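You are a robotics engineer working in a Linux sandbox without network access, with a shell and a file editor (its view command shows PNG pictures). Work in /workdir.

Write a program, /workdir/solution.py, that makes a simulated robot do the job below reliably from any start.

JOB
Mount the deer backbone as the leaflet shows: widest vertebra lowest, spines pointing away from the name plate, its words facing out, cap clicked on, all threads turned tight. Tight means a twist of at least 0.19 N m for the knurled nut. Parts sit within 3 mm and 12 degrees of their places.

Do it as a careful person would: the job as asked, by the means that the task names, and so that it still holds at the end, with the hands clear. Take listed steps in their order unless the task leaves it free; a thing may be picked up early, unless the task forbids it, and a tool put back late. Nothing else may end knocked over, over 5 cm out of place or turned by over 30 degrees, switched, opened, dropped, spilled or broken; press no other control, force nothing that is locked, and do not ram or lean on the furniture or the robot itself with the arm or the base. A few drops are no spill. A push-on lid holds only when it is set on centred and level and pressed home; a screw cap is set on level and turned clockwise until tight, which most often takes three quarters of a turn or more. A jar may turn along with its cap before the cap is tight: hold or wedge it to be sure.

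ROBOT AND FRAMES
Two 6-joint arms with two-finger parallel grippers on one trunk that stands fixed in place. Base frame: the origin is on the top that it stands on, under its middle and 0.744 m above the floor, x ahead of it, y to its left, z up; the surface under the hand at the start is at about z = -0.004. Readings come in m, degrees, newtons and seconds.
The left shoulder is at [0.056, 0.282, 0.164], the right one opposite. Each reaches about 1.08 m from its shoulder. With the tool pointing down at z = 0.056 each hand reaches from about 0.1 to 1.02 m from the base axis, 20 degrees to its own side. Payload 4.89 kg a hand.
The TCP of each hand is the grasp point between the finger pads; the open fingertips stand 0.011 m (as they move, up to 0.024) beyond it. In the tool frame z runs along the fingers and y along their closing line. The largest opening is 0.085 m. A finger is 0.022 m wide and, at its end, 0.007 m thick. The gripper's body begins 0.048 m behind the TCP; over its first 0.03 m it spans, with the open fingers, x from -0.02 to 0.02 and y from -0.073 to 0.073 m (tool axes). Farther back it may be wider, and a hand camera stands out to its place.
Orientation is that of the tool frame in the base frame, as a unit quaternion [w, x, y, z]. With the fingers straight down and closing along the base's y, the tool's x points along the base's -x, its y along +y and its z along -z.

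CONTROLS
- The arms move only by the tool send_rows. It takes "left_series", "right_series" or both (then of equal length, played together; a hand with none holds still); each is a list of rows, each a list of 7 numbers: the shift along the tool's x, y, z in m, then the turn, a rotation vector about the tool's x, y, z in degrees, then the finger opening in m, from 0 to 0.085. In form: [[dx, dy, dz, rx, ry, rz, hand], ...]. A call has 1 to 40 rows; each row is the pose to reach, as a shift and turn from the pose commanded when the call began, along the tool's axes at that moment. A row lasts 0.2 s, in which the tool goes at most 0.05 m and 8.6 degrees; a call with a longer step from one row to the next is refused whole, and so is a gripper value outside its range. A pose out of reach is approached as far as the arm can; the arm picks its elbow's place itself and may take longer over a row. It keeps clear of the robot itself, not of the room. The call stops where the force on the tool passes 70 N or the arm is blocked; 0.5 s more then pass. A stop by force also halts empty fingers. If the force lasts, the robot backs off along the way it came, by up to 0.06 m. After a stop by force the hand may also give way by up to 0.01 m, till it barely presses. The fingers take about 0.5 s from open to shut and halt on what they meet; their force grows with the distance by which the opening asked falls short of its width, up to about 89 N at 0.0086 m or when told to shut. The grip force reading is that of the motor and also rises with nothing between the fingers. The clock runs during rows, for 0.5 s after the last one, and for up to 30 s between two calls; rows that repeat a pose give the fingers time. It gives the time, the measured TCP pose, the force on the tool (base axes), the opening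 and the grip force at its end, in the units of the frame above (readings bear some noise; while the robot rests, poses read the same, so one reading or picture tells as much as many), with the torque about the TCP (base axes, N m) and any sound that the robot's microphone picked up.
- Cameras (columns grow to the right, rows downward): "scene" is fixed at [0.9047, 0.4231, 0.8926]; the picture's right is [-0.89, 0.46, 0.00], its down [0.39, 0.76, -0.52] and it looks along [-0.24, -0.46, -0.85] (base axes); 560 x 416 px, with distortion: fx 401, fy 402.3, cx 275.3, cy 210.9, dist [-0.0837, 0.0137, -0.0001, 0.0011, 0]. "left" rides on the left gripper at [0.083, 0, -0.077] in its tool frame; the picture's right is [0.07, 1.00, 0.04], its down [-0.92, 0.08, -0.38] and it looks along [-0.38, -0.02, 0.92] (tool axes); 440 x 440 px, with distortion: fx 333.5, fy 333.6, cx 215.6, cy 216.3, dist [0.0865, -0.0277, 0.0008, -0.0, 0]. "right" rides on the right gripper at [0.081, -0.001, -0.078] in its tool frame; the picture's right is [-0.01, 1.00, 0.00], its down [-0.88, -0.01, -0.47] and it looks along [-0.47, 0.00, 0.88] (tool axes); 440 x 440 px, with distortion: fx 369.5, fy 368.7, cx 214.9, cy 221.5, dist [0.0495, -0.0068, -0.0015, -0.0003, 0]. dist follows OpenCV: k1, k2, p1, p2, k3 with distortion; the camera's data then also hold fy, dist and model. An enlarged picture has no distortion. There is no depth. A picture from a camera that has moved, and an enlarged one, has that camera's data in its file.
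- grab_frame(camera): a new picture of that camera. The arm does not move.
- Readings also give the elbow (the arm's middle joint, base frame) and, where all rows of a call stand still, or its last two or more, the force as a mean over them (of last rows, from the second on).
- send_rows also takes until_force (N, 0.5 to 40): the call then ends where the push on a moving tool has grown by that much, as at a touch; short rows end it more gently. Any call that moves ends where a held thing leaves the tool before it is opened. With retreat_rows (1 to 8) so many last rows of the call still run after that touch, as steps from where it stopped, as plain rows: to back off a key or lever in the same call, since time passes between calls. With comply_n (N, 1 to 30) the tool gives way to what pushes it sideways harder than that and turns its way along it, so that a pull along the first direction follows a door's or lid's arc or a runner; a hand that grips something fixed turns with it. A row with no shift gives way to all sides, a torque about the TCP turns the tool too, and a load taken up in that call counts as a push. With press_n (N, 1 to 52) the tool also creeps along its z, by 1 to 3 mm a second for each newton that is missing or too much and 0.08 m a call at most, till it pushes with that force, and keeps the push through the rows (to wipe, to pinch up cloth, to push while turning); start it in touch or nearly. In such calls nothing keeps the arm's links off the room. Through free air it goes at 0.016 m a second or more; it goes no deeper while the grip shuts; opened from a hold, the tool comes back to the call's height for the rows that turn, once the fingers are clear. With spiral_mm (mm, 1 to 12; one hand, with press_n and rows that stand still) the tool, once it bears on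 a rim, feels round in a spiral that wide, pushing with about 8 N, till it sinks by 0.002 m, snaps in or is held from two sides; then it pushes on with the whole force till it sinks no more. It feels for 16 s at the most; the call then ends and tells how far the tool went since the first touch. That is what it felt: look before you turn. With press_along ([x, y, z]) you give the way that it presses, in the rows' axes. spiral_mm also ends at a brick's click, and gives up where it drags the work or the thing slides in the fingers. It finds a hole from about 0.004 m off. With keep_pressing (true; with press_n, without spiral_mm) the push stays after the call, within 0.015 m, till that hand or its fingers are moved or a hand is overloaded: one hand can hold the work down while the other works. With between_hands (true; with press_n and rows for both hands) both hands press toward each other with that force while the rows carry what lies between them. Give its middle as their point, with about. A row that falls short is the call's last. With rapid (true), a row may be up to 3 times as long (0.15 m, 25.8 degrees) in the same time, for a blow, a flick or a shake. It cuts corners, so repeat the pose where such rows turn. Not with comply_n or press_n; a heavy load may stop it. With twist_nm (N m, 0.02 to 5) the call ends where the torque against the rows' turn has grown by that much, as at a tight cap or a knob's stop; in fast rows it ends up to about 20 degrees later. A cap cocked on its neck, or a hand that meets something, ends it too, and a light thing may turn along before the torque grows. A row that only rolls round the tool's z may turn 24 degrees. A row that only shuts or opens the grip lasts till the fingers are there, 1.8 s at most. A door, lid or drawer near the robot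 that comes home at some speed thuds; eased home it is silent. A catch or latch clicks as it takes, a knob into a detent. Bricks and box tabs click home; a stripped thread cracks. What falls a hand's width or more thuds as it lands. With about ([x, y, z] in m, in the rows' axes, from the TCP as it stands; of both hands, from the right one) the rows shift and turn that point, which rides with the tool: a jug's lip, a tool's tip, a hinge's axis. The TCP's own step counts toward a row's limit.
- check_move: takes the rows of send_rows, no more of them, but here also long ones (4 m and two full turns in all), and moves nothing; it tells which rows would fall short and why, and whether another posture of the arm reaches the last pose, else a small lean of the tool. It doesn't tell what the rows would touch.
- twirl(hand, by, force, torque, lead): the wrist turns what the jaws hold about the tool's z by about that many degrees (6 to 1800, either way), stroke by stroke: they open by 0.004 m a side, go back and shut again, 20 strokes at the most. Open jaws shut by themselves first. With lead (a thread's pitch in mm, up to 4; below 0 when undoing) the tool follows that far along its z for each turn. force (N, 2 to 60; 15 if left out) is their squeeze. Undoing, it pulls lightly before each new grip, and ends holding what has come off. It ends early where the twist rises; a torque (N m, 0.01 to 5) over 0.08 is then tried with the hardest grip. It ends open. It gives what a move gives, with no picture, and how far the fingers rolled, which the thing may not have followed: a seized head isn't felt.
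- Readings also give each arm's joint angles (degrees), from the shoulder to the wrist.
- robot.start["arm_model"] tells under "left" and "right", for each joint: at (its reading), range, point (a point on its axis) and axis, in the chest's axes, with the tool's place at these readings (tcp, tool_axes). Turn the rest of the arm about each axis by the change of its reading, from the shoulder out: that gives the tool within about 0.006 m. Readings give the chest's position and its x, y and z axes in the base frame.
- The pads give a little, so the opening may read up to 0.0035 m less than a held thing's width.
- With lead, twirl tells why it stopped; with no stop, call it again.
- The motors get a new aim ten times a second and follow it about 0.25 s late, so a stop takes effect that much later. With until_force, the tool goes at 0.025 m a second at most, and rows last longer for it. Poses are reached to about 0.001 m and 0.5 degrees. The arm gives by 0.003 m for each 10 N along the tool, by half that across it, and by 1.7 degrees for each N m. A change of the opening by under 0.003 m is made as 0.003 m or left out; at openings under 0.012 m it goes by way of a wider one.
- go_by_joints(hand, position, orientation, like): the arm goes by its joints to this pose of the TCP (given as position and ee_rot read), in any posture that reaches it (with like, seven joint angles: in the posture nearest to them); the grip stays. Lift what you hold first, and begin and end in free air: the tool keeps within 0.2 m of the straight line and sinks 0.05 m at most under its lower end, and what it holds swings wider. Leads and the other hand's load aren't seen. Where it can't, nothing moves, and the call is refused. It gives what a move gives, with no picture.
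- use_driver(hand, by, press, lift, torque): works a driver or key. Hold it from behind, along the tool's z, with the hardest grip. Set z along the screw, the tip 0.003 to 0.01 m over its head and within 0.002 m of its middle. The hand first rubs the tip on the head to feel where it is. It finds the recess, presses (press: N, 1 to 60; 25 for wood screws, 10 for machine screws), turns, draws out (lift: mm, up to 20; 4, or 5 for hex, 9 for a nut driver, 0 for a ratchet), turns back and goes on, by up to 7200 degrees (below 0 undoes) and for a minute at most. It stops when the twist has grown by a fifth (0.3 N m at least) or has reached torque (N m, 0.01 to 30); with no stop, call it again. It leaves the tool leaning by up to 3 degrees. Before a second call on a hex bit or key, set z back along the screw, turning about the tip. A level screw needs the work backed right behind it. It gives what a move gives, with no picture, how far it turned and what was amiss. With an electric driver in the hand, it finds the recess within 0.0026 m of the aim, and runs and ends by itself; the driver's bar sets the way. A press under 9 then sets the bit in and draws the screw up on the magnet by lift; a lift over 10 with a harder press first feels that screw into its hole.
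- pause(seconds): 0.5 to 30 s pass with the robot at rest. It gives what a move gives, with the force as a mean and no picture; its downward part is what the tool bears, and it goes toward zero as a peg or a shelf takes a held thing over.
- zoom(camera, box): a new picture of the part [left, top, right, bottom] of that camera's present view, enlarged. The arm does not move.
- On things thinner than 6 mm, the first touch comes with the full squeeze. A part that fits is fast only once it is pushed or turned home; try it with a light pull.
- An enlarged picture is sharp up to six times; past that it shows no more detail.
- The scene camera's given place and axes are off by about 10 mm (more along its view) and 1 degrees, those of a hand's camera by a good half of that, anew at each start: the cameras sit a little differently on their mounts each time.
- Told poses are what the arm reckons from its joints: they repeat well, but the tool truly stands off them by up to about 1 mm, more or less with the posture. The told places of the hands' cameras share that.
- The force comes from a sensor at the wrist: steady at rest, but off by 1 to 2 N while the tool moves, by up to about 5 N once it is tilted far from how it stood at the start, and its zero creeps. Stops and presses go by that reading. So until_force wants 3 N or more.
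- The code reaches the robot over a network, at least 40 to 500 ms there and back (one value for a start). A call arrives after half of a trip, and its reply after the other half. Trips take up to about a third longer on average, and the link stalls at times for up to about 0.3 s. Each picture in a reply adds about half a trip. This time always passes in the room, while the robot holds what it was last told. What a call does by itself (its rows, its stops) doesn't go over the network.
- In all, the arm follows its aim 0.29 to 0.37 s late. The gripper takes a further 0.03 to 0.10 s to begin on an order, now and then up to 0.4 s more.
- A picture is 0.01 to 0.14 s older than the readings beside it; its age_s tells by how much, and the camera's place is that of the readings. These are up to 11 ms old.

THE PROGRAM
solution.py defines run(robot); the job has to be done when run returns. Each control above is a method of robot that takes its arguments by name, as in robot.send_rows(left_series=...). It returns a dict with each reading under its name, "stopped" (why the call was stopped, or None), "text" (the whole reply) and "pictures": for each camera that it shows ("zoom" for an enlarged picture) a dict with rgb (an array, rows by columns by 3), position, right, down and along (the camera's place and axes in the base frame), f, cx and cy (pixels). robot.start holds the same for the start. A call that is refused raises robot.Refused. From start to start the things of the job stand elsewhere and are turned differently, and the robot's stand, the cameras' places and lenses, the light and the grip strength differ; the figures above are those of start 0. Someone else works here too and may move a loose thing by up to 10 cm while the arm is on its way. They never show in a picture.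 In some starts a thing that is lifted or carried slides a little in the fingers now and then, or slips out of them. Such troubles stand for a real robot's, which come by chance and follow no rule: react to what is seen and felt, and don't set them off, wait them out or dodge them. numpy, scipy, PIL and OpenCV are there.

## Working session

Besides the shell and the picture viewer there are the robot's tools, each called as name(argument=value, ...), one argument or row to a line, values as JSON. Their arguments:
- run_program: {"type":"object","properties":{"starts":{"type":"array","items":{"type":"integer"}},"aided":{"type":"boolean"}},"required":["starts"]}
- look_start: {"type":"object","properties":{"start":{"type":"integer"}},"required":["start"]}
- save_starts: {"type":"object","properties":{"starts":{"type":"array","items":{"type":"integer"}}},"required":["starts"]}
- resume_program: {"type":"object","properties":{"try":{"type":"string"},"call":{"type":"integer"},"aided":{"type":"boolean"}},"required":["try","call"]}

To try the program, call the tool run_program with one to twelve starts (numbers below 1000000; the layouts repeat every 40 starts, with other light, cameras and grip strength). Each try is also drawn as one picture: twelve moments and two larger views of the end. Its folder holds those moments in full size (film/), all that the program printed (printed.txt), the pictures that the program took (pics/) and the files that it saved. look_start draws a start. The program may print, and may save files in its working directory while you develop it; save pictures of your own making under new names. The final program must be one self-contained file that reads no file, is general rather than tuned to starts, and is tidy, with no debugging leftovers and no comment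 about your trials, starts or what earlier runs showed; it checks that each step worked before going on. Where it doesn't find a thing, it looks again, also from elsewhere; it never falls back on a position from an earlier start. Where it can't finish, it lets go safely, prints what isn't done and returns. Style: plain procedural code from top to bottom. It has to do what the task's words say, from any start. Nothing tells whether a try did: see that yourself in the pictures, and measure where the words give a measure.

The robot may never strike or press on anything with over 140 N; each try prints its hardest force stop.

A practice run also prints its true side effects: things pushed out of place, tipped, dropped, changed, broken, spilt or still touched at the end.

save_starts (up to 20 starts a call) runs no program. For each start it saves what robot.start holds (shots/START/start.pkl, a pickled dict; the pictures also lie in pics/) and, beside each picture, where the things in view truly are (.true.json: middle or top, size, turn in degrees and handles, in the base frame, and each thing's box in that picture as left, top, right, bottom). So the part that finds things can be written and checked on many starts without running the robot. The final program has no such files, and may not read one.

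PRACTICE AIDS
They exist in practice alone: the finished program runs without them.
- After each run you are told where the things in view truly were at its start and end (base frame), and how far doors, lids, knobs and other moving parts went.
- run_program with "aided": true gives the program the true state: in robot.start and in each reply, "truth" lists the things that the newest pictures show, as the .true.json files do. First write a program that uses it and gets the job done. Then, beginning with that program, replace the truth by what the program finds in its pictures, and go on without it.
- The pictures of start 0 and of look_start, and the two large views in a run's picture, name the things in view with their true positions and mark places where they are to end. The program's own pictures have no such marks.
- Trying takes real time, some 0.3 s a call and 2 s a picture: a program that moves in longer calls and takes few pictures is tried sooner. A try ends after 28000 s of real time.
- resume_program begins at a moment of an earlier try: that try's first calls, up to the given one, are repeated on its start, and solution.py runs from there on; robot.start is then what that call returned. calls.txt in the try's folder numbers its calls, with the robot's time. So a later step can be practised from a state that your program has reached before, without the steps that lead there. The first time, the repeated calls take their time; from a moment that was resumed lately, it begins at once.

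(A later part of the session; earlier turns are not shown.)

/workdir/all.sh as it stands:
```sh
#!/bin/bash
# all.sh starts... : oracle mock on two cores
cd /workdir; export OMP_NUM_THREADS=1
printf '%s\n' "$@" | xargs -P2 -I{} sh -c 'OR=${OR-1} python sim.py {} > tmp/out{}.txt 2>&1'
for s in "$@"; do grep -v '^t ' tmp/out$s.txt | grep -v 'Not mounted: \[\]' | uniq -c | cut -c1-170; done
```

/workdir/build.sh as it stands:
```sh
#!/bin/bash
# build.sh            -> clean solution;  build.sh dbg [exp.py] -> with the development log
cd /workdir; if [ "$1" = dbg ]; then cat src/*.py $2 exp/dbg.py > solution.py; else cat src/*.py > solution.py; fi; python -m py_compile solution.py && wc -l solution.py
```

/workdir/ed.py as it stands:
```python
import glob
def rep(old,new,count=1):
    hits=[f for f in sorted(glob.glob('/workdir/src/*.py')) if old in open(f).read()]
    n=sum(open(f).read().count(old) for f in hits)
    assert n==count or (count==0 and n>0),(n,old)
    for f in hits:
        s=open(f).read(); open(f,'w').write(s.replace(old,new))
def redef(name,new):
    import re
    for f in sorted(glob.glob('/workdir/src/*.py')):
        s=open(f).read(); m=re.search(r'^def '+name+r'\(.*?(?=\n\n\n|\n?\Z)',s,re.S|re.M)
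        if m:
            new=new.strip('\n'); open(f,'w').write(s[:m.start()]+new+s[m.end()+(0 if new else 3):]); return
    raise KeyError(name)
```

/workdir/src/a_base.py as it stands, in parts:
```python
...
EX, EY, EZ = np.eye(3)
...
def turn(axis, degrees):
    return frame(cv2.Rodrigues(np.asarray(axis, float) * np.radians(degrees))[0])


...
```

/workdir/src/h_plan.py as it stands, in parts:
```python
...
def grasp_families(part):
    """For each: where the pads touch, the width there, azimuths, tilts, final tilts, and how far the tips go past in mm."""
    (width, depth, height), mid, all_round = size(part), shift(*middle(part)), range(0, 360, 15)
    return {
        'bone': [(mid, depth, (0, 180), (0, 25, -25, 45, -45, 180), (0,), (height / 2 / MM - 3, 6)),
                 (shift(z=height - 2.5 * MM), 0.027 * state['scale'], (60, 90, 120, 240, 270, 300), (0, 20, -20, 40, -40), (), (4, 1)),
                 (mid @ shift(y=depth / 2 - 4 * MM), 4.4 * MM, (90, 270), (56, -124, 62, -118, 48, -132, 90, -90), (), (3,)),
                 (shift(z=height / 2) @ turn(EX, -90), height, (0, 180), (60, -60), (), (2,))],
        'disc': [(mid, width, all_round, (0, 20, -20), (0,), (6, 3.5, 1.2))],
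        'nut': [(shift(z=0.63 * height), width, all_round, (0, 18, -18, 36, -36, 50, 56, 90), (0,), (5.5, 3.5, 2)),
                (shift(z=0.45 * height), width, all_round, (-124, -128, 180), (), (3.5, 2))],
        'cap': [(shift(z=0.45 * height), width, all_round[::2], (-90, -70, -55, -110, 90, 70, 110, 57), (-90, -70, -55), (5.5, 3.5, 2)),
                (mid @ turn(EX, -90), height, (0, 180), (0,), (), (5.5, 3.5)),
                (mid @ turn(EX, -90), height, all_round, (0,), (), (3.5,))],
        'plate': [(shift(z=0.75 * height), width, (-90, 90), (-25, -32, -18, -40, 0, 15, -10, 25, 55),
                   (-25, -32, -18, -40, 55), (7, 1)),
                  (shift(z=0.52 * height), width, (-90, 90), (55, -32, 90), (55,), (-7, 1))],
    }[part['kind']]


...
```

```bash
cd /workdir && cat src/j_work.py; cat tmp/pl6.py
```

```text
# ---------------------------------------------------------------- picking up and setting down

SQUEEZE = 5 * MM


def is_holding(hand):
    return opening(hand) > state['gap'][hand] + 1.5 * MM


def view_radius(part):
    return max(size(part)) / 2 + 0.02


def look_closely(hand, part, azimuth):
    """Find the part anew from above, and the board's edge if it lies near."""
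    point, radius = centre(part), view_radius(part) + 0.005
    state['gap'][hand] = WIDE_OPEN
    if part['kind'] == 'plate' and lean(part['pose'][:3, 2]) < 45:
        front = heading(-part['pose'][:3, 1]) + np.array([0, -15, 15, -30, 30, -45, 45])
        view = (look(hand, point, radius, 0.25, (30,), front[:3]) or look(hand, point, radius, 0.25, (30, 22), front)
                or look(hand, point, radius, 0.42, (30, 22), front))
    else:
        slants = (30, 20) if part['kind'] == 'nut' and is_upside_down(part, part['pose']) else (0, 15, 30)
        view = (look(hand, point, radius, 0.23, slants[:1], (azimuth,)) or look(hand, point, radius, 0.23, slants)
                or look(hand, point, radius, 0.42))
    if view is None:
        raise Trouble(f"the hand cannot get over the {part['name']}")
    if beyond('board', point) > -0.02:
        things['board']['pose'] = refit_board([take(hand)], 0.004)
    score, pose = best_fit(part, [part['pose']], view, 0.008, 1)
    lose(part)
    note([(score + 0.08 * is_upside_down(part, pose), part, pose)] + recognise([part['kind']], view, project(view, point)))
    if part['pose'] is None:
        state['misses'].append(point)
        raise Trouble(f"the {part['name']} is not where it was")
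    return view


def measure_hold(hand, part, guess):
    """The part's pose in the tool's frame, from a picture of it between the fingers; None if it isn't seen there."""
    radius = max(size(part)[0 if part['kind'] == 'plate' else 1:]) / 2 + 0.013
    view = take(hand, centre(part, tool(hand) @ guess), radius)
    view['told'] = inverse(view['tool']) @ view['told']
    pose, support = fit(part, guess, [view], (3 * MM, 1 * MM, 2 * MM, 6, 8, 6), 0.007)
    pose, support = fit(part, pose, [view], (3 * MM, 1 * MM, 2 * MM, 6, 8, 6))
    if support[0] < 0.3:
        return None
    if part['name'] in STACK and np.degrees(np.linalg.norm(pose[:3, 2] - guess[:3, 2])) < 2:
        level = shift(*(centre(part, pose) - centre(part, guess))) @ guess
        pose, support = fit(part, level, [view], (2 * MM, 1 * MM, 1 * MM, 0, 0, 6))
    return pose


def pick_up(hand, part, grasp, top_view):
    """Take the part and lift it. Gives its pose in the tool's frame."""
    state['gap'][hand] = grasp['gap']
    travel_to(hand, above(part['pose'] @ grasp['pose'], 0.06))
    pose, support = either_way_up(part, [top_view, take(hand, centre(part), view_radius(part))])
    if support[1] < 0.4:
        lose(part)
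        raise Trouble(f"the {part['name']} is not where it was")
    if apart(pose, part['pose'])[1] > 90:
        put(part, pose)
        raise Trouble(f"the {part['name']} lies the other way up")
    part['pose'], goal = pose, pose @ grasp['pose']
    if clearance(hand, goal, grasp['gap'], obstacles(part['name'])) < 0.3 * MM or floor_room(part, pose, grasp, MM) < 0.1 * MM:
        raise Trouble(f"there is no room for the fingers round the {part['name']}")
    pinpoint(hand, above(goal, 0.035))
    slide(hand, above(goal, 5 * MM), 0.004, until_force=4)['stopped'] or slide(hand, goal, 0.0015, until_force=4)
    if apart(tool(hand), goal)[0] > 3 * MM:
        raise Trouble(f"the fingers met something on their way to the {part['name']}")
    if is_flat_plate(part, pose):
        set_gap(hand, grasp['width'] + 5 * MM)
        lower(hand, goal)
    expected = inverse(tool(hand)) @ pose
    held = measure_hold(hand, part, expected)
    if held is None or np.linalg.norm(centre(part, held) - centre(part, expected)) > 4 * MM:
        raise Trouble(f"the {part['name']} has moved")
    set_gap(hand, grasp['width'] - SQUEEZE)
    if not is_holding(hand) or opening(hand) > grasp['width'] + 3 * MM:
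        raise Trouble(f"the fingers did not close on the {part['name']} properly")
    x, _, z = centre(part, held)
    held = shift(*([x, centre(part, inverse(grasp['pose']))[1], z] - centre(part, expected))) @ expected
    points = cloud_of(part, held)[:, :3]
    state['load'][hand] = np.array([points.min(0), points.max(0)])
    lose(part)
    if slide(hand, above(goal, 0.06), 0.015)['stopped'] or not is_holding(hand):
        raise Trouble(f"the {part['name']} did not come along")
    return held


def let_go(hand, gap, rise):
    set_gap(hand, gap)
    state['load'][hand] = None
    slide(hand, above(state['aim'][hand], rise), 0.02)


def lower(hand, goal):
    """Go down to the goal and a little past it, or till the load touches."""
    if not slide(hand, shift(z=5 * MM) @ goal, 0.004, until_force=4)['stopped']:
        slide(hand, shift(z=-12 * MM) @ goal, 0.6 * MM, until_force=3)


def set_down(hand, part, grasp, held, rest):
    travel_to(hand, shift(z=0.04) @ rest @ inverse(held))
    seen = measure_hold(hand, part, held)
    lower(hand, rest @ inverse(held if seen is None else seen))
    put(part, rest)
    let_go(hand, grasp['gap'], 0.06)


def set_aside(hand, part, grasp):
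    """Put down a part that could not be mounted: in a free place if one can be reached, else right below the hand."""
    try:
        search('stand')
        cloud, places = obstacles(), free_rests(part, tool(hand)[:3, 3], ATTITUDES[part['kind']][0])
        goals = [shift(z=0.05) @ rest @ grasp['pose'] for rests in places for rest in rests
                 if strain(hand, picking_poses(rest, grasp), grasp['gap'], cloud) < 3]
        travel(hand, sorted(goals, key=lambda goal: effort(hand, goal)))
    finally:
        lose(part, tool(hand) @ inverse(grasp['pose']))
        if is_holding(hand):
            lower(hand, shift(z=state['board_z'] + 0.025 - tool(hand)[2, 3]) @ state['aim'][hand])
        let_go(hand, grasp['gap'], 0.06)


# ---------------------------------------------------------------- mounting

def measure_stand(hand, point, radius, others=()):
    """Fit the stand to pictures of its slate and of the place that matters now, which has the last word."""
    stand, others = things['stand'], riders(things['stand']['pose']) + list(others)
    pose = upright([*stand['pose'][:2, 3], state['stand_z'][hand]], heading(stand['pose'][:3, 0]))
    views = [take(hand, point, radius), take(hand, pose[:3, 3] + 0.02 * EZ, 0.1)]
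    pose, support = fit(stand, pose, views, (5 * MM, 5 * MM, 0.4 * MM, 0, 0, 4), 0.01, others)
    if support.max() < 0.25:
        lose(stand)
        raise Trouble('the stand is not where it was')
    pose, support = fit(stand, pose, views[:1], (1 * MM, 1 * MM, 0.3 * MM, 0, 0, 0.3), 0.0, others)
    put(stand, pose)


def measure_nut(hand, others=()):
    """Place the stand by the nut on its rod. Gives how far the nut is above its seat."""
    nut, stand, below = things['nut'], things['stand'], (things[STACK[-2]], things[STACK[-2]]['pose'])
    view = take(hand, rod_tip() - 0.012 * EZ, 0.032)
    pose, support = fit(nut, nut['pose'], [view], (2 * MM, 2 * MM, 2 * MM, 0, 0, 0), 0.008, [(stand, stand['pose']), below, *others])
    if support[0] < 0.22:
        lose(stand)
        raise Trouble('the stand is not where it was')
    offset = pose[:3, 3] - nut['pose'][:3, 3]
    put(stand, shift(*offset[:2]) @ stand['pose'])
    return offset[2]


def line_up(hand, part, held, spin):
    """Measure the part in the hand and its goal. Gives the tool's pose at the entry, and the part's in the tool."""
    travel_to(hand, spying(part, things['stand']['pose'] @ entry(part) @ turn(EZ, spin) @ inverse(held)))
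    held, rise = measure_hold(hand, part, held), 0.0
    if held is None:
        raise Trouble(f"the {part['name']} does not sit right between the fingers")
    in_hand = [(part, tool(hand) @ held)]
    if part['kind'] == 'cap':
        rise = measure_nut(hand, in_hand)
    elif part['kind'] == 'plate':
        measure_stand(hand, (things['stand']['pose'] @ entry(part))[:3, 3], 0.05, in_hand)
    else:
        measure_stand(hand, rod_tip() - 0.015 * EZ, 0.025, in_hand)
    return shift(z=rise) @ things['stand']['pose'] @ entry(part) @ turn(EZ, spin) @ inverse(held), held


def feel_down(hand, goal, way, enough, step, push, radius):
    """Go this way down from the goal. Where the load catches too soon, back off and try again a little to the side.

    Tells whether it got deep enough.
    """
    for x, y, _ in [(0, 0, 0), *ring(radius, 0, 7)[[0, 3, 6, 2, 5, 1, 4]]]:
        if x or y:
            slide(hand, shift(x, y, tool(hand)[2, 3] - goal[2, 3] + 2.5 * MM) @ goal)
        slide(hand, shift(x, y, -way) @ goal, step, until_force=push)
        if goal[2, 3] - tool(hand)[2, 3] > enough:
            return True
    return False


def thread(hand, part, grasp, held, goal, radius):
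    """Take the part down from its entry and open the fingers. Tells whether it is off the hand."""
    kind, way = part['kind'], way_down(part, inverse(held))
    slide(hand, shift(z=0.012) @ goal, 0.015)
    pinpoint(hand, shift(z=2.5 * MM) @ goal, 0.3 * MM)
    if feel_down(hand, goal, 6 * MM, 4 * MM, 0.8 * MM, {'plate': 10, 'nut': 6, 'cap': 6}.get(kind, 3.5), radius):
        if kind in ('bone', 'disc'):
            feel_down(hand, goal, way, PAST_SHOULDER, 2.5 * MM, 6, 0.8 * MM)
        else:
            slide(hand, shift(z=-way - 2 * MM * (kind != 'nut')) @ goal, way / 9, until_force=6)
    if not is_holding(hand):
        return True
    seen = held if kind == 'cap' else measure_hold(hand, part, held)
    if seen is None or apart(held, seen)[1] > 12:
        return False
    depth = (goal @ held - tool(hand) @ seen)[2, 3]
    if depth < (0.02 if kind == 'bone' else 0.6 * way):
        return False
    set_gap(hand, grasp['gap'])
    if kind == 'bone' and depth < PAST_SHOULDER:
        hanging = measure_hold(hand, part, seen)
        if hanging is not None and apart(hanging, seen)[0] < 5 * MM:
            set_gap(hand, grasp['width'] - SQUEEZE)
            return not is_holding(hand)
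    return True


def insert(hand, part, grasp, held, spin):
    """Put the part on the rod or into the slot, feeling for the opening if it doesn't go in at once."""
    for radius in (1.0, 1.3, 2.0, 1.0):
        goal, held = line_up(hand, part, held, spin)
        try:
            if thread(hand, part, grasp, held, goal, radius * MM):
                state['load'][hand], state['gap'][hand] = None, grasp['gap']
                return
        finally:
            slide(hand, shift(z=goal[2, 3] + 0.02 - tool(hand)[2, 3]) @ state['aim'][hand], 0.004 if is_holding(hand) else 0.02)
    raise Trouble(f"the {part['name']} would not go on")


def is_seated(hand, part):
    """Whether the part is seen in its place, within its play: from where the hand is or else from some side."""
    stand = things['stand']
    pose = stand['pose'] @ seat(part) @ shift(z=NUT_THREAD * (part['kind'] == 'nut'))
    others = [(stand, stand['pose'])] + [rider for rider in riders(stand['pose']) if rider[0] is not part]
    point, radius, front = centre(part, pose), view_radius(part), heading(-pose[:3, 1])
    sides = (look(hand, point, radius, 0.25, (50, 35), front + side + np.arange(-45, 46, 15)) for side in (0, 120, 240))
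    for view in filter(None, itertools.chain([take(hand, point, radius)], sides)):
        for yaw in (0, 4, -4, 8, -8):
            found, support = fit(part, pose @ turn(EZ, yaw), [view], (0.7 * MM, 0.7 * MM, 3 * MM, 1, 1, 4), 0.004, others)
            if support[0] > 0.42 and apart(found, pose)[0] < 3 * MM:
                return True
    return False


def try_mounting(part):
    """One try at a part. It may only get as far as a better place on the board."""
    search('stand')
    search(part['name'])
    plan = make_plan(part)
    hand = plan['hand'] if plan else min(state['stand_z'], key=lambda hand: -SIDE[hand] * centre(part)[1])
    if plan and hinders(things['leaflet']['pose'], hand, plan['poses']):
        refuge = leaflet_refuge(plan)
        return part['movable'].clear() if refuge is None else move_leaflet(refuge)
    if hand not in state['stand_z']:
        calibrate(hand)
    view = look_closely(hand, part, heading(plan['poses'][0][:3, 0]) if plan else 0)
    plan = make_plan(part)
    if plan is None:
        raise Trouble(f"no hand can take the {part['name']} where it lies")
    if plan['hand'] != hand or hinders(things['leaflet']['pose'], hand, plan['poses']):
        return
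    grasp = plan['grasp']
    try:
        held = pick_up(hand, part, grasp, view)
        if 'rest' in plan:
            return set_down(hand, part, grasp, held, plan['rest'])
        insert(hand, part, grasp, held, plan['spin'])
    except Trouble:
        part['failed'].append((hand, grasp['pose']))
        if state['load'][hand] is not None and is_holding(hand):
            set_aside(hand, part, grasp)
        else:
            if state['load'][hand] is not None:
                lose(part, tool(hand) @ inverse(grasp['pose']))
            let_go(hand, grasp['gap'], 0.06)
        raise
    if not is_seated(hand, part):
        lose(part, things['stand']['pose'] @ seat(part))
        raise Trouble(f"the {part['name']} is not seen in its place")
    part['mounted'], part['pose'] = True, things['stand']['pose'] @ seat(part)


def persist(step, record, key, tries):
    """Repeat a step till it has noted under this key that it worked. Tells whether it did."""
    for _ in range(tries):
        try:
            step()
        except Trouble as trouble:
            print('Trouble:', trouble)
        if record.get(key):
            return True
    return False


# ---------------------------------------------------------------- tightening the nut and clicking the cap on

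# For each try at the nut: the twist to reach, in N m (0.19 is asked for), and the push as a share of the grip.
TIGHTENINGS = ((0.27, 0.33), (0.25, 0.5), (0.23, 0.22), (0.21, 0.33), (0.2, 0.15))


def over_rod(hand, z, roll):
    return rolled_pose(hand, np.r_[rod_tip()[:2], z], -EZ, roll)


def hover_over_rod(gap, height, roll):
    """Bring the nearest hand that can work there over the rod, and measure the stand. Gives that hand."""
    search('stand')
    for hand in sorted(state['stand_z'], key=lambda hand: np.linalg.norm(tool(hand)[:3, 3] - rod_tip())):
        state['gap'][hand] = WIDE_OPEN
        if not hinders(things['leaflet']['pose'], hand, [over_rod(hand, rod_tip()[2], 0)]) and travel(
                hand, [over_rod(hand, rod_tip()[2] + height, roll)]):
            measure_stand(hand, rod_tip() - 0.015 * EZ, 0.025)
            state['gap'][hand] = gap
            return hand
    raise Trouble('no hand can get over the rod')


def twist(hand):
    return state['read'][hand + '_ft_torque'][2]


def has_clicked():
    return 'click' in state['heard'] or 'snap' in state['heard']


def bear_down(hand, newtons, free_force, way):
    """Press down till the hand pushes so hard, has sunk this way or hears a click."""
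    floor, clicked = tool(hand)[2, 3] - way, has_clicked()
    for _ in range(60):
        missing = newtons - (force(hand)[2] - free_force)
        if missing < 1 or tool(hand)[2, 3] < floor or has_clicked() != clicked:
            break
        aim = shift(z=-np.clip(GIVE * missing, 0.8 * MM, 2 * MM)) @ state['aim'][hand]
        if slide(hand, aim)['stopped']:
            break
        state['aim'][hand] = aim


def spin_nut(hand, start, stroke, width):
    """Turn the nut down, stroke by stroke from this pose, till it meets the stack."""
    for _ in range(20):
        pinpoint(hand, start)
        free_twist = twist(hand)
        set_gap(hand, width - SQUEEZE)
        if not is_holding(hand):
            raise Trouble('the nut is not between the fingers')
        if roll_by(hand, stroke, twist_nm=0.07)['stopped']:
            roll_by(hand, 6)
        seated = twist(hand) - free_twist > 0.055
        set_gap(hand, width + 9 * MM)
        roll_by(hand, wrist_roll(hand, start) - wrist_roll(hand, tool(hand)))
        if seated:
            break


def is_reached(twists, wanted):
    """Single readings scatter: two have to reach the twist wanted, or four come near it."""
    return sorted(twists)[-2] >= wanted or sorted(twists)[-4] >= (wanted + 0.2) / 2


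def tighten_nut(wanted, share):
    """Spin the nut down, then turn it to the twist wanted while bearing on it, so that the stand stays put.

    The pads have to carry both the push and the twist, so the push is a share of what the grip gives.
    """
    nut, end = things['nut'], ROLL_LIMIT - 7
    width = size(nut)[0]
    hand = hover_over_rod(width + 9 * MM, 0.045, -end)
    z = things['stand']['pose'][2, 3] + seat(nut)[2, 3] + 6 * MM + fingertip(width)
    try:
        pinpoint(hand, over_rod(hand, z + 0.025, -end))
        if slide(hand, over_rod(hand, z, -end), 0.004, until_force=4)['stopped']:
            raise Trouble('the fingers met something on their way to the nut')
        spin_nut(hand, over_rod(hand, z, -end), 2 * end, width)
        free_force, free_twist = force(hand)[2], twist(hand)
        set_gap(hand, 0.0)
        level = state['aim'][hand][2, 3]
        bear_down(hand, share * min(state['read'][hand + '_grip_force'], 55), free_force, 1.5 * MM)
        twists = [0.0] * 4
        while len(twists) < 20 and not is_reached(twists, wanted) and tool(hand)[2, 3] > z - 4 * MM:
            roll_by(hand, 6 if twists[-1] < wanted else 2)
            twists.append(twist(hand) - free_twist)
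        roll_by(hand, -1)
        slide(hand, shift(z=level - state['aim'][hand][2, 3]) @ state['aim'][hand], 0.003)
    finally:
        let_go(hand, width + 0.02, 0.045)
    nut['tight'] = is_reached(twists, wanted) and abs(measure_nut(hand)) < 2.5 * MM
    state['heard'] = ''
    lose(things['stand'])


def click_cap():
    """Press the cap home with the palm, the open fingers on either side of the top vertebra.

    The microphone may miss the click, but no push fit withstands the whole push.
    """
    cap = things['cap']
    hand = hover_over_rod(WIDE_OPEN, 0.06, 0)
    measure_nut(hand, [(cap, cap['pose'])])
    z, cloud = cap['pose'][2, 3] + size(cap)[2] - PALM, obstacles('cap', 'nut', 'stand')
    goal = max((over_rod(hand, z, roll) for roll in range(-120, 121, 15)), key=lambda pose: clearance(hand, pose, WIDE_OPEN, cloud))
    pinpoint(hand, shift(z=0.085) @ goal)
    free_force = force(hand)[2]
    try:
        if slide(hand, shift(z=8 * MM) @ goal, 0.005, until_force=4)['stopped']:
            raise Trouble('the hand met something on its way to the cap')
        slide(hand, shift(z=-12 * MM) @ goal, 1.5 * MM, until_force=4)
        bear_down(hand, 55, free_force, 8 * MM)
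        bear_down(hand, 15, free_force, 2 * MM)
        pressed = has_clicked() or force(hand)[2] - free_force > 52
    finally:
        slide(hand, shift(z=0.1) @ goal, 0.008)
    cap['clicked'] = pressed and is_seated(hand, cap)


# ---------------------------------------------------------------- the job

def put_leaflet_back():
    """Slide the leaflet home, or as far toward it as one grip can."""
    leaflet = things['leaflet']
    measure_leaflet()
    if apart(leaflet['pose'], leaflet['home'])[0] > 0.02:
        stops = leaflet_path(leaflet['home'])[:0:-1]
        move_leaflet(next((stop for stop in stops if any(leaflet_grips(leaflet_path(stop)))), stops[0]))
    leaflet['back'] = apart(leaflet['pose'], leaflet['home'])[0] <= 0.02


def run(robot):
    wake_up(robot)
    nut, cap, leaflet = things['nut'], things['cap'], things['leaflet']
    if persist(survey, state, 'surveyed', 1):
        for part in map(things.get, PARTS):
            if not persist(functools.partial(try_mounting, part), part, 'mounted', 14):
                break
            if part is nut and not any(persist(functools.partial(tighten_nut, *way), nut, 'tight', 1) for way in TIGHTENINGS):
                break
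            if part is cap:
                persist(click_cap, cap, 'clicked', 3)
        persist(put_leaflet_back, leaflet, 'back', 5)
    persist(stand_back, state, 'clear', 2)
    undone = [f'the {name} is not mounted' for name in PARTS if not things[name]['mounted']]
    undone += [words for done, words in ((nut.get('tight'), 'the nut is not tight'), (cap.get('clicked'), 'the cap has not clicked'),
                                         (leaflet.get('back'), 'the leaflet was not seen back in its place')) if not done]
    print('Not done: ' + '; '.join(undone) if undone else 'The backbone is mounted.')
exec(open('/workdir/tmp/pl2.py').read().split("if __name__=='__main__':\n  rng")[0])
rng=np.random.default_rng(1)
for d in sys.argv[1:]:
    L=open_log(d)
    for name,rests in (('cork disc 1',[(0,0)]),('cork disc 5',[(0,0)]),('nut',[(0,0),(180,0)]),('cap',[(90,0)]),('vertebra 5',[(0,0),(90,8)]),('name plate',[(90,0),(-90,0)])):
        for ax,ay in rests:
            out=[]; t0=time.process_time()
            for k in range(5):
                at(L,name); part=things[name]; cloud=obstacles(name); cloud=cloud[cloud[:,2]>state['board_z']+0.023]
                while True:
                    p=carry(things['stand']['pose'],[rng.uniform(-.065,.065),rng.uniform(-.048,.048),SLATE_TOP*state['scale']])
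                    rest=turn(EZ,rng.uniform(0,360))@turn(EY,ay)@turn(EX,ax)@shift(*-middle(part)); rest=shift(*p)@shift(z=-cloud_of(part,rest)[:,2].min())@rest
                    if cloud_distance(cloud_of(part,rest),cloud)>0.004: break
                put(part,rest); pl=make_plan(part)
                out.append('NONE' if pl is None else f"{'move' if 'rest' in pl else ''}{pl['cost']:.0f}")
            print(d,name,ax,out,f'{time.process_time()-t0:.0f}s',flush=True)
```

```bash
cd /workdir && export OMP_NUM_THREADS=1 && cp -r src old/src12 && PYTHONPATH=. python - <<'E'
from ed import *
rep("""'disc': [(mid, width, all_round, (0, 20, -20), (0,), (6, 3.5, 1.2))],""",
"""'disc': [(mid, width, all_round, (0, 20, -20), (0,), (6, 3.5, 1.2)),
                 (mid, width, all_round[::2], (-35, -50, 50), (), (1.2,))],""")
rep("""(mid @ turn(EX, -90), height, (0, 180), (0,), (), (5.5, 3.5)),""",
"""(mid @ turn(EX, -90), height, (0, 180), (0, -30, -45, 50), (), (5.5, 3.5, 2)),""")
E
./build.sh && cat tmp/pl2.py | head -40 && sed -e "s/for name,rests in .*/for name,rests in (('cork disc 1',[(0,0)]),('cork disc 3',[(0,0)]),('cork disc 5',[(0,0)]),('cap',[(90,0)])):/" tmp/pl6.py > tmp/pl7.py && timeout 550 python tmp/pl7.py 027_121 027_126
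```

```text
2170 solution.py
import sys
exec(open('/workdir/lv.py').read().split("if __name__")[0])
def br(x): return f'<{x[0,3]*1000:.0f} {x[1,3]*1000:.0f} y{heading(x[:3,0]):.0f} l{lean(x[:3,2]):.0f}>'
def at(L,name):
    n=max(v['n'] for v in L['views'] if v['things'][name]['pose'] is not None and not v['things'][name]['mounted'] and 'look_closely' in v['tag'] and v['things']['stand']['pose'] is not None)
    use(L,n); state.update({k:L['fixed'][k] for k in ('shoulder','mount','lens')}); state['load']=dict.fromkeys(HANDS)
if __name__=='__main__':
  rng=np.random.default_rng(1)
  for d in sys.argv[1:]:
    L=open_log(d)
    for name,rests in (('nut',[(180,0),(90,0),(54,0)]),('vertebra 2',[(180,0),(90,4),(-90,45)]),('vertebra 6',[(180,0),(90,10),(-90,65)]),('name plate',[(90,0),(-90,0)]),('cork disc 2',[(0,0)]),('cap',[(0,0)])):
        for ax,ay in rests:
            out=[]; t0=time.process_time()
            for k in range(5):
                at(L,name); part=things[name]; cloud=obstacles(name)
                while True:
                    p=carry(things['board']['pose'],[rng.uniform(-.3,.3),rng.uniform(-.13,.13),0])
                    rest=turn(EZ,rng.uniform(0,360))@turn(EY,ay)@turn(EX,ax)@shift(*-middle(part)); rest=shift(*p)@shift(z=-cloud_of(part,rest)[:,2].min())@rest
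                    if cloud_distance(cloud_of(part,rest),cloud)>0.006 and np.linalg.norm((p-things['stand']['pose'][:3,3])[:2])>0.075: break
                put(part,rest); pl=make_plan(part)
                out.append('NONE' if pl is None else f"{pl['hand'][0]}{pl['cost']:.0f}{'r%d'%lean(pl['rest'][:3,2]) if 'rest' in pl else 'M'}/t{lean(-pl['grasp']['pose'][:3,2]):.0f}/w{pl['grasp']['width']*1000:.0f}")
            print(d,name,(ax,ay),*out,f'cpu {time.process_time()-t0:.0f}',flush=True)
027_121 cork disc 1 0 ['NONE', '3', 'NONE', '3', 'NONE'] 15s
027_121 cork disc 3 0 ['NONE', 'NONE', 'NONE', 'NONE', 'NONE'] 28s
027_121 cork disc 5 0 ['NONE', 'NONE', 'NONE', 'NONE', 'NONE'] 36s
027_121 cap 90 ['move10', 'NONE', 'move10', 'NONE', 'NONE'] 36s
027_126 cork disc 1 0 ['3', 'NONE', 'NONE', '3', 'NONE'] 15s
027_126 cork disc 3 0 ['NONE', 'NONE', 'NONE', 'NONE', 'NONE'] 29s
027_126 cork disc 5 0 ['NONE', 'NONE', 'NONE', 'NONE', 'NONE'] 36s
027_126 cap 90 ['NONE', 'move11', 'NONE', 'NONE', 'move11'] 37s
```

```bash
cd /workdir && export OMP_NUM_THREADS=1 && PYTHONPATH=. python - <<'E'
from ed import *
rep("""'disc': [(mid, width, all_round, (0, 20, -20), (0,), (6, 3.5, 1.2)),
                 (mid, width, all_round[::2], (-35, -50, 50), (), (1.2,))],""","""'disc': [(mid, width, all_round, (0, 20, -20), (0,), (6, 3.5, 1.2))],""")
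E
diff -r src old/src12; ./build.sh && time timeout 570 ./all.sh 0 1 2 3 4 5 6 7 8 9 10 11
```

```text
diff -r src/h_plan.py old/src12/h_plan.py
20c20
<                 (mid @ turn(EX, -90), height, (0, 180), (0, -30, -45, 50), (), (5.5, 3.5, 2)),
---
>                 (mid @ turn(EX, -90), height, (0, 180), (0,), (), (5.5, 3.5)),
2169 solution.py
      1   SIM leaflet at [0.06 0.03]
      1   SIM leaflet at [0.   0.05]
      1 The backbone is mounted.
      1 START 0 sim time 800 calls 329 pics 179 cpu 43.3 on 14 leaflet [0.   0.05]
      1   SIM released bone from 0.0 up [ 0. -0.  1.]
      1   SIM released bone from 0.0 up [-0. -0.  1.]
      1 The backbone is mounted.
      1 START 1 sim time 797 calls 324 pics 184 cpu 62.7 on 14 leaflet [0. 0.]
      1   SIM released plate from 0.0 up [ 0. -0.  1.]
      1 The backbone is mounted.
      1 START 2 sim time 800 calls 324 pics 179 cpu 40.5 on 14 leaflet [0. 0.]
      1   SIM leaflet at [0.06 3.57]
      1   SIM leaflet at [0.   0.08]
      1 The backbone is mounted.
      1 START 3 sim time 806 calls 329 pics 178 cpu 66.7 on 14 leaflet [0.   0.08]
      1   SIM leaflet at [0.06 0.  ]
      1   SIM leaflet at [0. 0.]
      1 The backbone is mounted.
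      1 START 4 sim time 814 calls 332 pics 180 cpu 39.3 on 14 leaflet [0. 0.]
      1   SIM leaflet at [0.08 0.02]
      1   SIM released plate from 0.0 up [0. 0. 1.]
      1   SIM leaflet at [0.   0.03]
      1 The backbone is mounted.
      1 START 5 sim time 824 calls 339 pics 182 cpu 51.9 on 14 leaflet [0.   0.03]
      1   SIM released bone from -0.0 up [-0.  0.  1.]
      2   SIM released bone from 0.0 up [0. 0. 1.]
      1 The backbone is mounted.
      1 START 6 sim time 842 calls 342 pics 186 cpu 75.0 on 14 leaflet [0. 0.]
      1   SIM leaflet at [0.12 5.53]
      1   SIM leaflet at [0.   0.03]
      1 The backbone is mounted.
      1 START 7 sim time 798 calls 324 pics 180 cpu 147.0 on 14 leaflet [0.   0.03]
      1   SIM leaflet at [0.04 0.  ]
      1   SIM leaflet at [0.09 0.  ]
      1   SIM released cap from -0.0 up [-0. -1.  0.]
      1   SIM leaflet at [0. 0.]
      1 The backbone is mounted.
      1 START 8 sim time 883 calls 359 pics 185 cpu 64.0 on 14 leaflet [0. 0.]
      1   SIM leaflet at [0.16 7.13]
      1   SIM released plate from 0.0 up [0. 0. 1.]
      1   SIM leaflet at [0.   0.06]
      1 The backbone is mounted.
      1 START 9 sim time 843 calls 345 pics 183 cpu 45.5 on 14 leaflet [0.   0.06]
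      1   SIM leaflet at [0.08 0.01]
      1   SIM released bone from -0.0 up [-0.  0.  1.]
      1   SIM leaflet at [0.   0.01]
      1 The backbone is mounted.
      1 START 10 sim time 851 calls 341 pics 181 cpu 62.4 on 14 leaflet [0.   0.01]
      1   SIM leaflet at [0.04 0.  ]
      1   SIM leaflet at [0.   0.01]
      1 The backbone is mounted.
      1 START 11 sim time 817 calls 331 pics 179 cpu 57.8 on 14 leaflet [0.   0.01]
real	6m25.454s
user	12m37.032s
sys	0m3.552s
```

```bash
cd /workdir && cat src/d_look.py src/f_find.py
```

```text
# ---------------------------------------------------------------- taking pictures

def told_camera(picture):
    axes = np.column_stack([picture['right'], picture['down'], picture['along']])
    return frame(Rotation.from_matrix(axes).as_matrix(), picture['position'])


def camera(view):
    return view['told'] @ state['correction'][view['hand']]


def camera_now(hand):
    return tool(hand) @ state['mount'][hand] @ state['correction'][hand]


def project(view, points, pose=None):
    local = carry(inverse(camera(view) if pose is None else pose), points)
    return view['centre'] + view['f'] * local[..., :2] / np.maximum(local[..., 2:], 1e-3)


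def take(hand, point=None, radius=None):
    """An undistorted picture of a ball round the point, or of all that the hand's camera sees."""
    lens = state['lens'][hand]
    rows, columns = lens['rgb'].shape[:2]
    box = [0, 0, columns, rows]
    if point is not None:
        local = carry(inverse(camera_now(hand)), point)
        ray = local[:2] / local[2]
        pixel = np.array([lens['cx'], lens['cy']]) + lens['f'] * ray * (1 + lens['dist'][0] * ray @ ray)
        half = np.clip(lens['f'] * radius / local[2], rows / 12, rows / 2)
        pixel = np.clip(pixel, half, [columns - half, rows - half])
        box = [int(round(value)) for value in (*(pixel - half), *(pixel + half))]
    picture = call('zoom', camera=hand, box=box)['pictures']['zoom']
    return develop({'hand': hand, 'rgb': np.asarray(picture['rgb'], np.uint8), 'f': picture['f'],
                    'told': told_camera(picture), 'centre': np.array([picture['cx'], picture['cy']]),
                    'tool': tool(hand), 'gap': opening(hand)})


def paint(mask, view, points, value):
    """Set the mask to this value where the view shows the hull of the points."""
    cv2.fillConvexPoly(mask, cv2.convexHull(np.clip(project(view, points), -9999, 9999).astype(np.int32)), value)


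def develop(view):
    """Add the picture's tones, with its colours stressed, and the masks of what the gripper leaves open and of glare."""
    rgb = view['rgb'].astype(np.float32)
    view['tones'] = 255 * (rgb / 255) ** 0.75 @ np.float32([[0.4, 1.0, 0.4], [0.5, -1.0, 0.4], [0.3, 0, -0.8]])
    mask = np.ones(rgb.shape[:2], np.uint8)
    for box in hand_boxes(min(view['gap'], WIDE_OPEN))[[0, 1, 2, 4, 5, 6]]:
        paint(mask, view, carry(view['tool'], box_corners([box])), 0)
    view.update(open=mask > 0, glare=cv2.erode(view['rgb'].min(2), np.ones((3, 3))) > 243, cache={})
    return view


def vivid(view):
    """The view with its colours stressed still more: the black cap may be just as dark as the green board."""
    if 'vivid' not in view['cache']:
        view['cache']['vivid'] = dict(view, tones=view['tones'] * np.float32([1, 5, 2]), cache={})
    return view['cache']['vivid']


def ivory(view):
    """The view with less heed given to the edges that lie away from anything of a bone's colour."""
    if 'ivory' not in view['cache']:
        red, green, blue = cv2.GaussianBlur(view['rgb'].astype(np.float32), (0, 0), 2).transpose(2, 0, 1)
        mask = ndimage.minimum_filter((red > 90) & (green < 1.08 * red) & (blue > 0.6 * red), 7)
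        view['cache']['ivory'] = dict(view, heed=np.float32(0.5 + 0.5 * ndimage.maximum_filter(mask, 25)), cache={})
    return view['cache']['ivory']


def viewpoint(hand, point, distance, slant, azimuth, tilt):
    """The tool pose that puts the camera at this distance from the point, this many degrees off straight above it."""
    attitude = hand_down((0, 0, 0), azimuth, tilt)
    eye = point + carry(turn(EZ, azimuth) @ turn(EY, slant), distance * EZ)
    return shift(*(eye - (attitude @ state['mount'][hand] @ state['correction'][hand])[:3, 3])) @ attitude


def look(hand, point, radius, distance, slants=(0, 15, 30), azimuths=range(0, 360, 20)):
    """Bring the camera over the point and take a picture; None if the arm cannot get there."""
    for slant, tilt in itertools.product(slants, (22, 12)):
        poses = [viewpoint(hand, point, distance, slant, azimuth, tilt - slant) for azimuth in azimuths]
        poses.sort(key=lambda pose: effort(hand, pose) + abs(wrist_roll(hand, pose)) / 90)
        if travel(hand, poses, 0.012):
            return take(hand, point if radius else None, radius)
    return None


# ---------------------------------------------------------------- finding things in pictures

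def on_level(view, pixels, z):
    """Where the rays through these pixels meet the level z."""
    lens = camera(view)
    rays = np.insert((pixels - view['centre']) / view['f'], 2, 1, -1) @ lens[:3, :3].T
    return lens[:3, 3] + rays * (z - lens[2, 3]) / np.minimum(rays[..., 2:], -0.05)


def matches(thing, guesses, view, reach, grain):
    """Each guess moved along the table to where its edges match the view best, with its score; the best first."""
    found, tinted = [], vivid(view) if thing['kind'] == 'cap' else ivory(view) if thing['kind'] == 'bone' else view
    for guess in guesses:
        edge = outline(thing, guess, view, count=130)
        pixels, score = best_shift(tinted, edge, reach, grain)
        point = centre(thing, guess)
        move = on_level(view, project(view, point) + pixels, point[2]) - point
        found.append((score * np.sqrt(edge['in_view']), shift(*move) @ guess))
    return sorted(found, key=lambda entry: -entry[0])


def patch(view, mask):
    """The view reduced to the outline of the mask's largest patch."""
    mask = cv2.morphologyEx((mask & view['open']).astype(np.uint8), cv2.MORPH_CLOSE, np.ones((3, 3)))
    mask = cv2.morphologyEx(ndimage.binary_fill_holes(mask).astype(np.uint8), cv2.MORPH_OPEN, np.ones((7, 7)))
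    labels, _ = ndimage.label(mask)
    mask = labels == 1 + np.bincount(labels.ravel(), minlength=2)[1:].argmax()
    return dict(view, tones=np.dstack([np.float32(60) * mask] * 3), mask=mask, cache={})


def green_patch(view):
    """The board's patch. Cameras have colour casts, so its green is taken from the greenest tenth of the view."""
    logs = np.log(cv2.GaussianBlur(view['rgb'].astype(np.float32), (0, 0), 0.8) + 4)
    hues = logs[..., 1:2] - logs[..., ::2]
    greenness = cv2.blur(hues, (9, 9)).min(2) * view['open']
    excess = hues - np.median(hues[greenness >= np.percentile(greenness, 90)], 0)
    return patch(view, (excess[..., 0] > -0.22) & (excess.mean(2) > -0.11) & (view['rgb'][..., 1] < 170))


def white_patch(view):
    pale = view['rgb'].min(2)
    return patch(view, pale > 0.7 * np.percentile(pale, 98))


def find_board(views):
    """The board's pose: where it covers the most green and the least else in the views. None if it isn't there."""
    board, views, guesses = things['board'], [green_patch(view) for view in views], []
    grid = np.dstack(np.meshgrid(*[np.arange(-0.8, 0.8, 0.01)] * 2, 0))
    for yaw in range(0, 180, 3):
        places = carry(upright([0.5, 0, state['board_z']], yaw), grid)
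        votes = [cv2.remap(np.float32(2 * view['mask'] - 1) * view['open'], np.float32(project(view, places)), None, cv2.INTER_NEAREST)
                 for view in views]
        cover = cv2.blur(np.mean(votes, 0), (size(board)[:2] / 0.01).astype(int), borderType=cv2.BORDER_CONSTANT)
        guesses.append((cover.max(), upright(places.reshape(-1, 3)[cover.argmax()], yaw)))
    cover, pose = max(guesses, key=lambda guess: guess[0])
    if cover < 0.3:
        return None
    for reach, scale_doubt in ((0, 0.03), (0.02, 0.02), (0, 0.01)):
        pose, support = fit(board, pose, views, (0.05, 0.05, 0, 0, 0, 3), reach, scale_doubt=scale_doubt)
    state['scale'] = np.clip(state['scale'], 0.94, 1.06)
    return pose if support.max() > 0.4 else None


def find_leaflet(views, near=None):
    """The leaflet's pose, from the white in the views; None if it isn't there. It faces the board from the robot's side."""
    leaflet, board, views = things['leaflet'], things['board']['pose'], [white_patch(view) for view in views]
    if near is None:
        near = board @ turn(EZ, 180 * (board[0, 1] > 0)) @ shift(y=size(things['board'])[1] / 2 + 0.06)
    near = upright([*near[:2, 3], state['board_z'] - BOARD_THICKNESS], heading(near[:3, 0]))
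    guesses = [near @ shift(x, y) @ turn(EZ, yaw)
               for x in np.arange(-0.2, 0.21, 0.04) for y in (-0.04, 0, 0.04) for yaw in range(-16, 17, 4)]
    found = [fit(leaflet, pose, views, (0.03, 0.03, 0, 0, 0, 5), 0.03)
             for view in views for _, pose in matches(leaflet, guesses, view, 0.03, 7 * MM)[:3]]
    pose, support = max(found, key=lambda entry: entry[1].sum())
    return pose if support.max() > 0.5 else None


def unexplained(view, but):
    """The mask of what the view shows besides the robot and the known things, but for those named and the slate's top."""
    mask, back, stand = np.ones(view['open'].shape, np.uint8), inverse(camera(view)), things['stand']
    for thing in sorted(placed(*but), key=lambda thing: thing is not stand):
        for number, solid in enumerate(shape_of(thing)['solids']):
            paint(mask, view, carry(thing['pose'], solid * scale_of(thing)), 0)
            if thing is stand and number == 0:
                paint(mask, view, carry(stand['pose'], rectangle(*size(stand)[:2] - 6 * MM, SLATE_TOP)), 1)
    for *point, radius in np.vstack([obstacles(*things)] + [link_cloud(hand, tool(hand)) for hand in HANDS]):
        if carry(back, point)[2] > radius:
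            pixel, reach = project(view, point).astype(int), int(radius * pixels_per_metre(view, point))
            cv2.circle(mask, pixel, reach, 0, cv2.FILLED)
    return ndimage.minimum_filter(mask * view['open'], 9, mode='constant') > 0


def spots(view, mask):
    """Pixels at which the view shows something small on or near the board, the most striking first."""
    blur = 6 * MM * pixels_per_metre(view, on_level(view, view['centre'], state['board_z']))
    dx, dy = gradients(vivid(view)['tones'], 1.0)
    weights = mask / np.sqrt((dx * dx + dy * dy).sum(2) + 25)
    xx, xy, yy = (cv2.GaussianBlur((a * b).sum(2) * weights, (0, 0), blur) for a, b in ((dx, dx), (dx, dy), (dy, dy)))
    corners = (xx + yy) / 2 - np.hypot((xx - yy) / 2, xy)
    peaks = mask & (corners == ndimage.maximum_filter(corners, int(4 * blur))) & (corners > 2.5 * np.median(corners[mask]))
    pixels = np.argwhere(peaks)[:, ::-1]
    astray = np.maximum(beyond('board', on_level(view, pixels, state['board_z'])) + 0.01, 0)
    order = np.argsort(-corners[peaks] / (1 + astray / 0.03))
    return pixels[order][astray[order] < 0.14]


# The ways in which each kind may rest: turned about its x and then about its y by so many degrees.
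RESTS = {'stand': [(0, 0)], 'holder': [(0, 0)], 'disc': [(0, 0), (20, 0)], 'cap': [(90, 0), (70, 0), (110, 0), (0, 0)],
         'nut': [(0, 0), (18, 0), (36, 0), (54, 0), (72, 0), (90, 0), (180, 0)], 'plate': [(0, 0), (90, 0), (-90, 0)],
         'bone': [(0, 0), (90, 7), (90, -7), (-90, 45), (-90, -45), (-90, 63), (-90, -63),
                  *ring(20, 0, 6)[:, :2], *ring(38, 0, 12)[:, :2]]}
ROUND = ('disc', 'nut', 'cap')
SEEN = 0.5
RECOGNISED = {'stand': 0.35, 'bone': 0.45, 'disc': 0.6, 'nut': 0.5, 'cap': 0.5, 'plate': 0.5, 'holder': 0.62}


def resting_poses(thing, view, pixel):
    """Every way in which the thing may rest where the view shows this pixel."""
    kind, poses = thing['kind'], []
    step = {'stand': 4, 'holder': 6, 'plate': 6, 'bone': 10, 'cap': 15}.get(kind, 30)
    for about_x, about_y in RESTS[kind]:
        rest = turn(EY, about_y) @ turn(EX, about_x) @ shift(*-middle(thing))
        rise = -cloud_of(thing, rest)[:, 2].min()
        point = on_level(view, pixel, state['board_z'] + min(rise, 0.03))
        floor = ground(point) + 0.005 * (kind == 'disc')
        point = np.r_[on_level(view, pixel, floor + min(rise, 0.03))[:2], floor + rise]
        poses += [upright(point, yaw) @ rest for yaw in range(0, 360 if about_x % 180 or kind not in ROUND else 1, step)]
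    return poses


def neighbours(thing, point):
    """The things that may hide this one at this point, with their poses."""
    return [(other, other['pose']) for other in placed('leaflet')
            if other is not thing and np.linalg.norm((centre(other) - point)[:2]) < 0.06 + max(size(other)[:2]) / 2]


def plate_face(view, pose, x, z):
    """The view's tones at these places on the plate's face, given in mm."""
    pixels = project(view, carry(pose, np.dstack([x, np.full_like(x, -1.5), z]) * MM * state['scale']))
    return cv2.remap(view['tones'], pixels.astype(np.float32), None, cv2.INTER_LINEAR, borderMode=cv2.BORDER_REPLICATE)


def legibility(view, pose):
    """How well the plate's face at this pose shows its two lines of words, dark and full of strokes; from -1 to 1."""
    if unit(camera(view)[:3, 3] - pose[:3, 3]) @ pose[:3, 1] > -0.2:
        return -1.0
    x, z = np.meshgrid(np.arange(-24, 24, 0.25), np.arange(11.5, 27, 0.25))
    dark = -plate_face(view, pose, x, z)[..., 0]
    strokes = np.abs(ndimage.gaussian_filter(dark, (2, 1.5), order=(0, 1)))
    words = (np.abs(x) < 11.4) & (z > 21) | (np.abs(x) < 18) & (np.abs(z - 14.4) < 2.2)
    bands = [unit((ndimage.gaussian_filter(image, (3, 8)) - ndimage.gaussian_filter(image, 14)).ravel())
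             for image in (dark, strokes, 1.0 * words)]
    return min(bands[0] @ bands[2], bands[1] @ bands[2])


def is_blank(view, pose):
    """Whether the plate at this pose shows as a patch of one colour, which differs from that around it."""
    x, z = np.meshgrid(np.arange(-38.0, 38), np.arange(-8.0, 42))
    face, outside = plate_face(view, pose, x, z), np.maximum(np.abs(x) - 29.2, np.abs(z - 15.7) - 15.7)
    oddness = np.linalg.norm(face - np.median(face[outside < -3], 0), axis=2)
    return np.percentile(oddness[outside < -3], 80) < 0.5 * np.percentile(oddness[outside > 3], 30)


def read_plate(plate, view, pose, support):
    """Which way round the plate is, by its words, and how well it is seen. If it lies and shows none, it is face down."""
    twins = [twin for twin in [pose] + [turned_over(plate, pose, axis) for axis in (EX, EY, EZ)] if twin[2, 2] > -0.7]
    clearness, readable = max(((legibility(view, twin), twin) for twin in twins), key=lambda entry: entry[0])
    if clearness < 0.4 and abs(pose[2, 1]) > 0.9 and is_blank(view, pose):
        return max(twins, key=lambda twin: twin[2, 1]), 0.85 * support
    return readable, (support + 2 * clearness) / 3


def is_black(view, point):
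    column, row = np.clip(project(view, point), 6, np.subtract(view['open'].shape[::-1], 7)).astype(int)
    colour = np.percentile(view['rgb'][row - 6:row + 7, column - 6:column + 7], 30, axis=(0, 1))
    return colour.max() < 130 and np.ptp(colour) < 0.4 * colour.max() + 4


def settle(thing, guess, views, reach=0.0):
    """Fit a thing that rests on the table. It is taken to be level unless a lean fits clearly better."""
    kind, others = thing['kind'], neighbours(thing, centre(thing, guess))
    if kind == 'plate' and lean(guess[:3, 2]) < 45:
        others.append((things['holder'], guess))
    if kind == 'stand':
        others += riders(guess)
    rise, tip = (0.001, 0) if kind in ('stand', 'holder') else (0.002, 2) if kind == 'plate' else (0.005, 9)
    pose, support = fit(thing, guess, views, (0.01, 0.01, rise, tip, tip, 8), reach, others)
    up, point = max(np.vstack([pose[:3, :3].T, -pose[:3, :3].T]), key=lambda axis: axis[2]), centre(thing, pose)
    if tip and lean(up) < 14:
        level = shift(*point) @ turn(unit(cross(up, EZ)), lean(up)) @ shift(*-point) @ pose
        level, level_support = fit(thing, level, views, (0.003, 0.003, rise, 0, 0, 8), 0.0, others)
        if lean(up) < 3 or is_flat_plate(thing, pose) or level_support.mean() > support.mean() - 0.03:
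            pose, support = level, level_support
    faint_edges = kind == 'nut' and is_upside_down(thing, pose) or kind == 'bone' and abs(pose[2, 2]) < 0.95
    return pose, support + faint_edges * np.minimum(0.35 * support, 0.12)


def either_way_up(part, views):
    """Fit a part as it is thought to lie, or turned over if the last view, a slanting one, shows that clearly better."""
    fits = [settle(part, part['pose'], views, 0.004)]
    if part['kind'] in ('bone', 'nut'):
        fits.append(settle(part, turned_over(part, fits[0][0]), views, 0.004))
    return fits[-1] if fits[-1][1][-1] > fits[0][1][-1] + 0.02 else fits[0]


def is_upside_down(thing, pose):
    return pose[2, 1] > 0.9 if thing['kind'] == 'plate' else lean(pose[:3, 2]) > 130


def is_flat_plate(thing, pose):
    return thing['kind'] == 'plate' and abs(pose[2, 1]) > 0.995


def is_askew(pose):
    return 5 < lean(pose[:3, 2]) % 90 < 85


def best_fit(thing, guesses, view, reach, tries):
    """Fit the thing from the likeliest of the guesses: how well it is seen, and its pose."""
    found, ranked = [], [guess for _, guess in matches(thing, guesses, view, reach, 2.2 * shape_of(thing)['grain'])]
    level = [number for number, guess in enumerate(ranked) if not is_askew(guess)]
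    for number in {*range(tries), *level[:1]}:
        pose, support = settle(thing, ranked[number], [view], 0.003)
        support -= 0.03 * is_askew(pose)
        if thing['kind'] == 'plate':
            pose, support = read_plate(thing, view, pose, support)
        if thing['kind'] == 'cap' and not is_black(view, centre(thing, pose)):
            support /= 2
        in_view = outline(thing, pose, view, others=neighbours(thing, centre(thing, pose)))['in_view']
        found.append((support[0] * min(1, 1.5 * in_view), pose))
    return max(found, key=lambda entry: entry[0])


def recognise(kinds, view, pixel):
    """What the view may show near this pixel. For each guess: how well it is seen, its kind and rank, its pose."""
    found, missing = [], [thing['rank'] for thing in things.values() if thing['kind'] == 'bone' and thing['pose'] is None]
    for kind in kinds:
        model = {'kind': kind, 'rank': missing[0] if len(missing) == 1 else 3}
        reach = min(0.04, max(size(model)) / 2 + 0.009)
        score, pose = best_fit(model, resting_poses(model, view, pixel), view, reach, 8 if kind in ('plate', 'cap') else 3)
        found.append((score, model, pose))
        if kind == 'bone' and score > 0.2:
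            top = pose @ shift(z=size(model)[2])
            leans = [np.eye(4)] + [turn(axis, 9) for axis in ring(1, 0, 8)]
            for rank in range(6):
                bone = {'kind': kind, 'rank': rank}
                score, pose = best_fit(bone, [top @ tipped @ shift(z=-size(bone)[2]) for tipped in leans], view, 0.004, 2)
                found.append((score, bone, pose))
    return found
```

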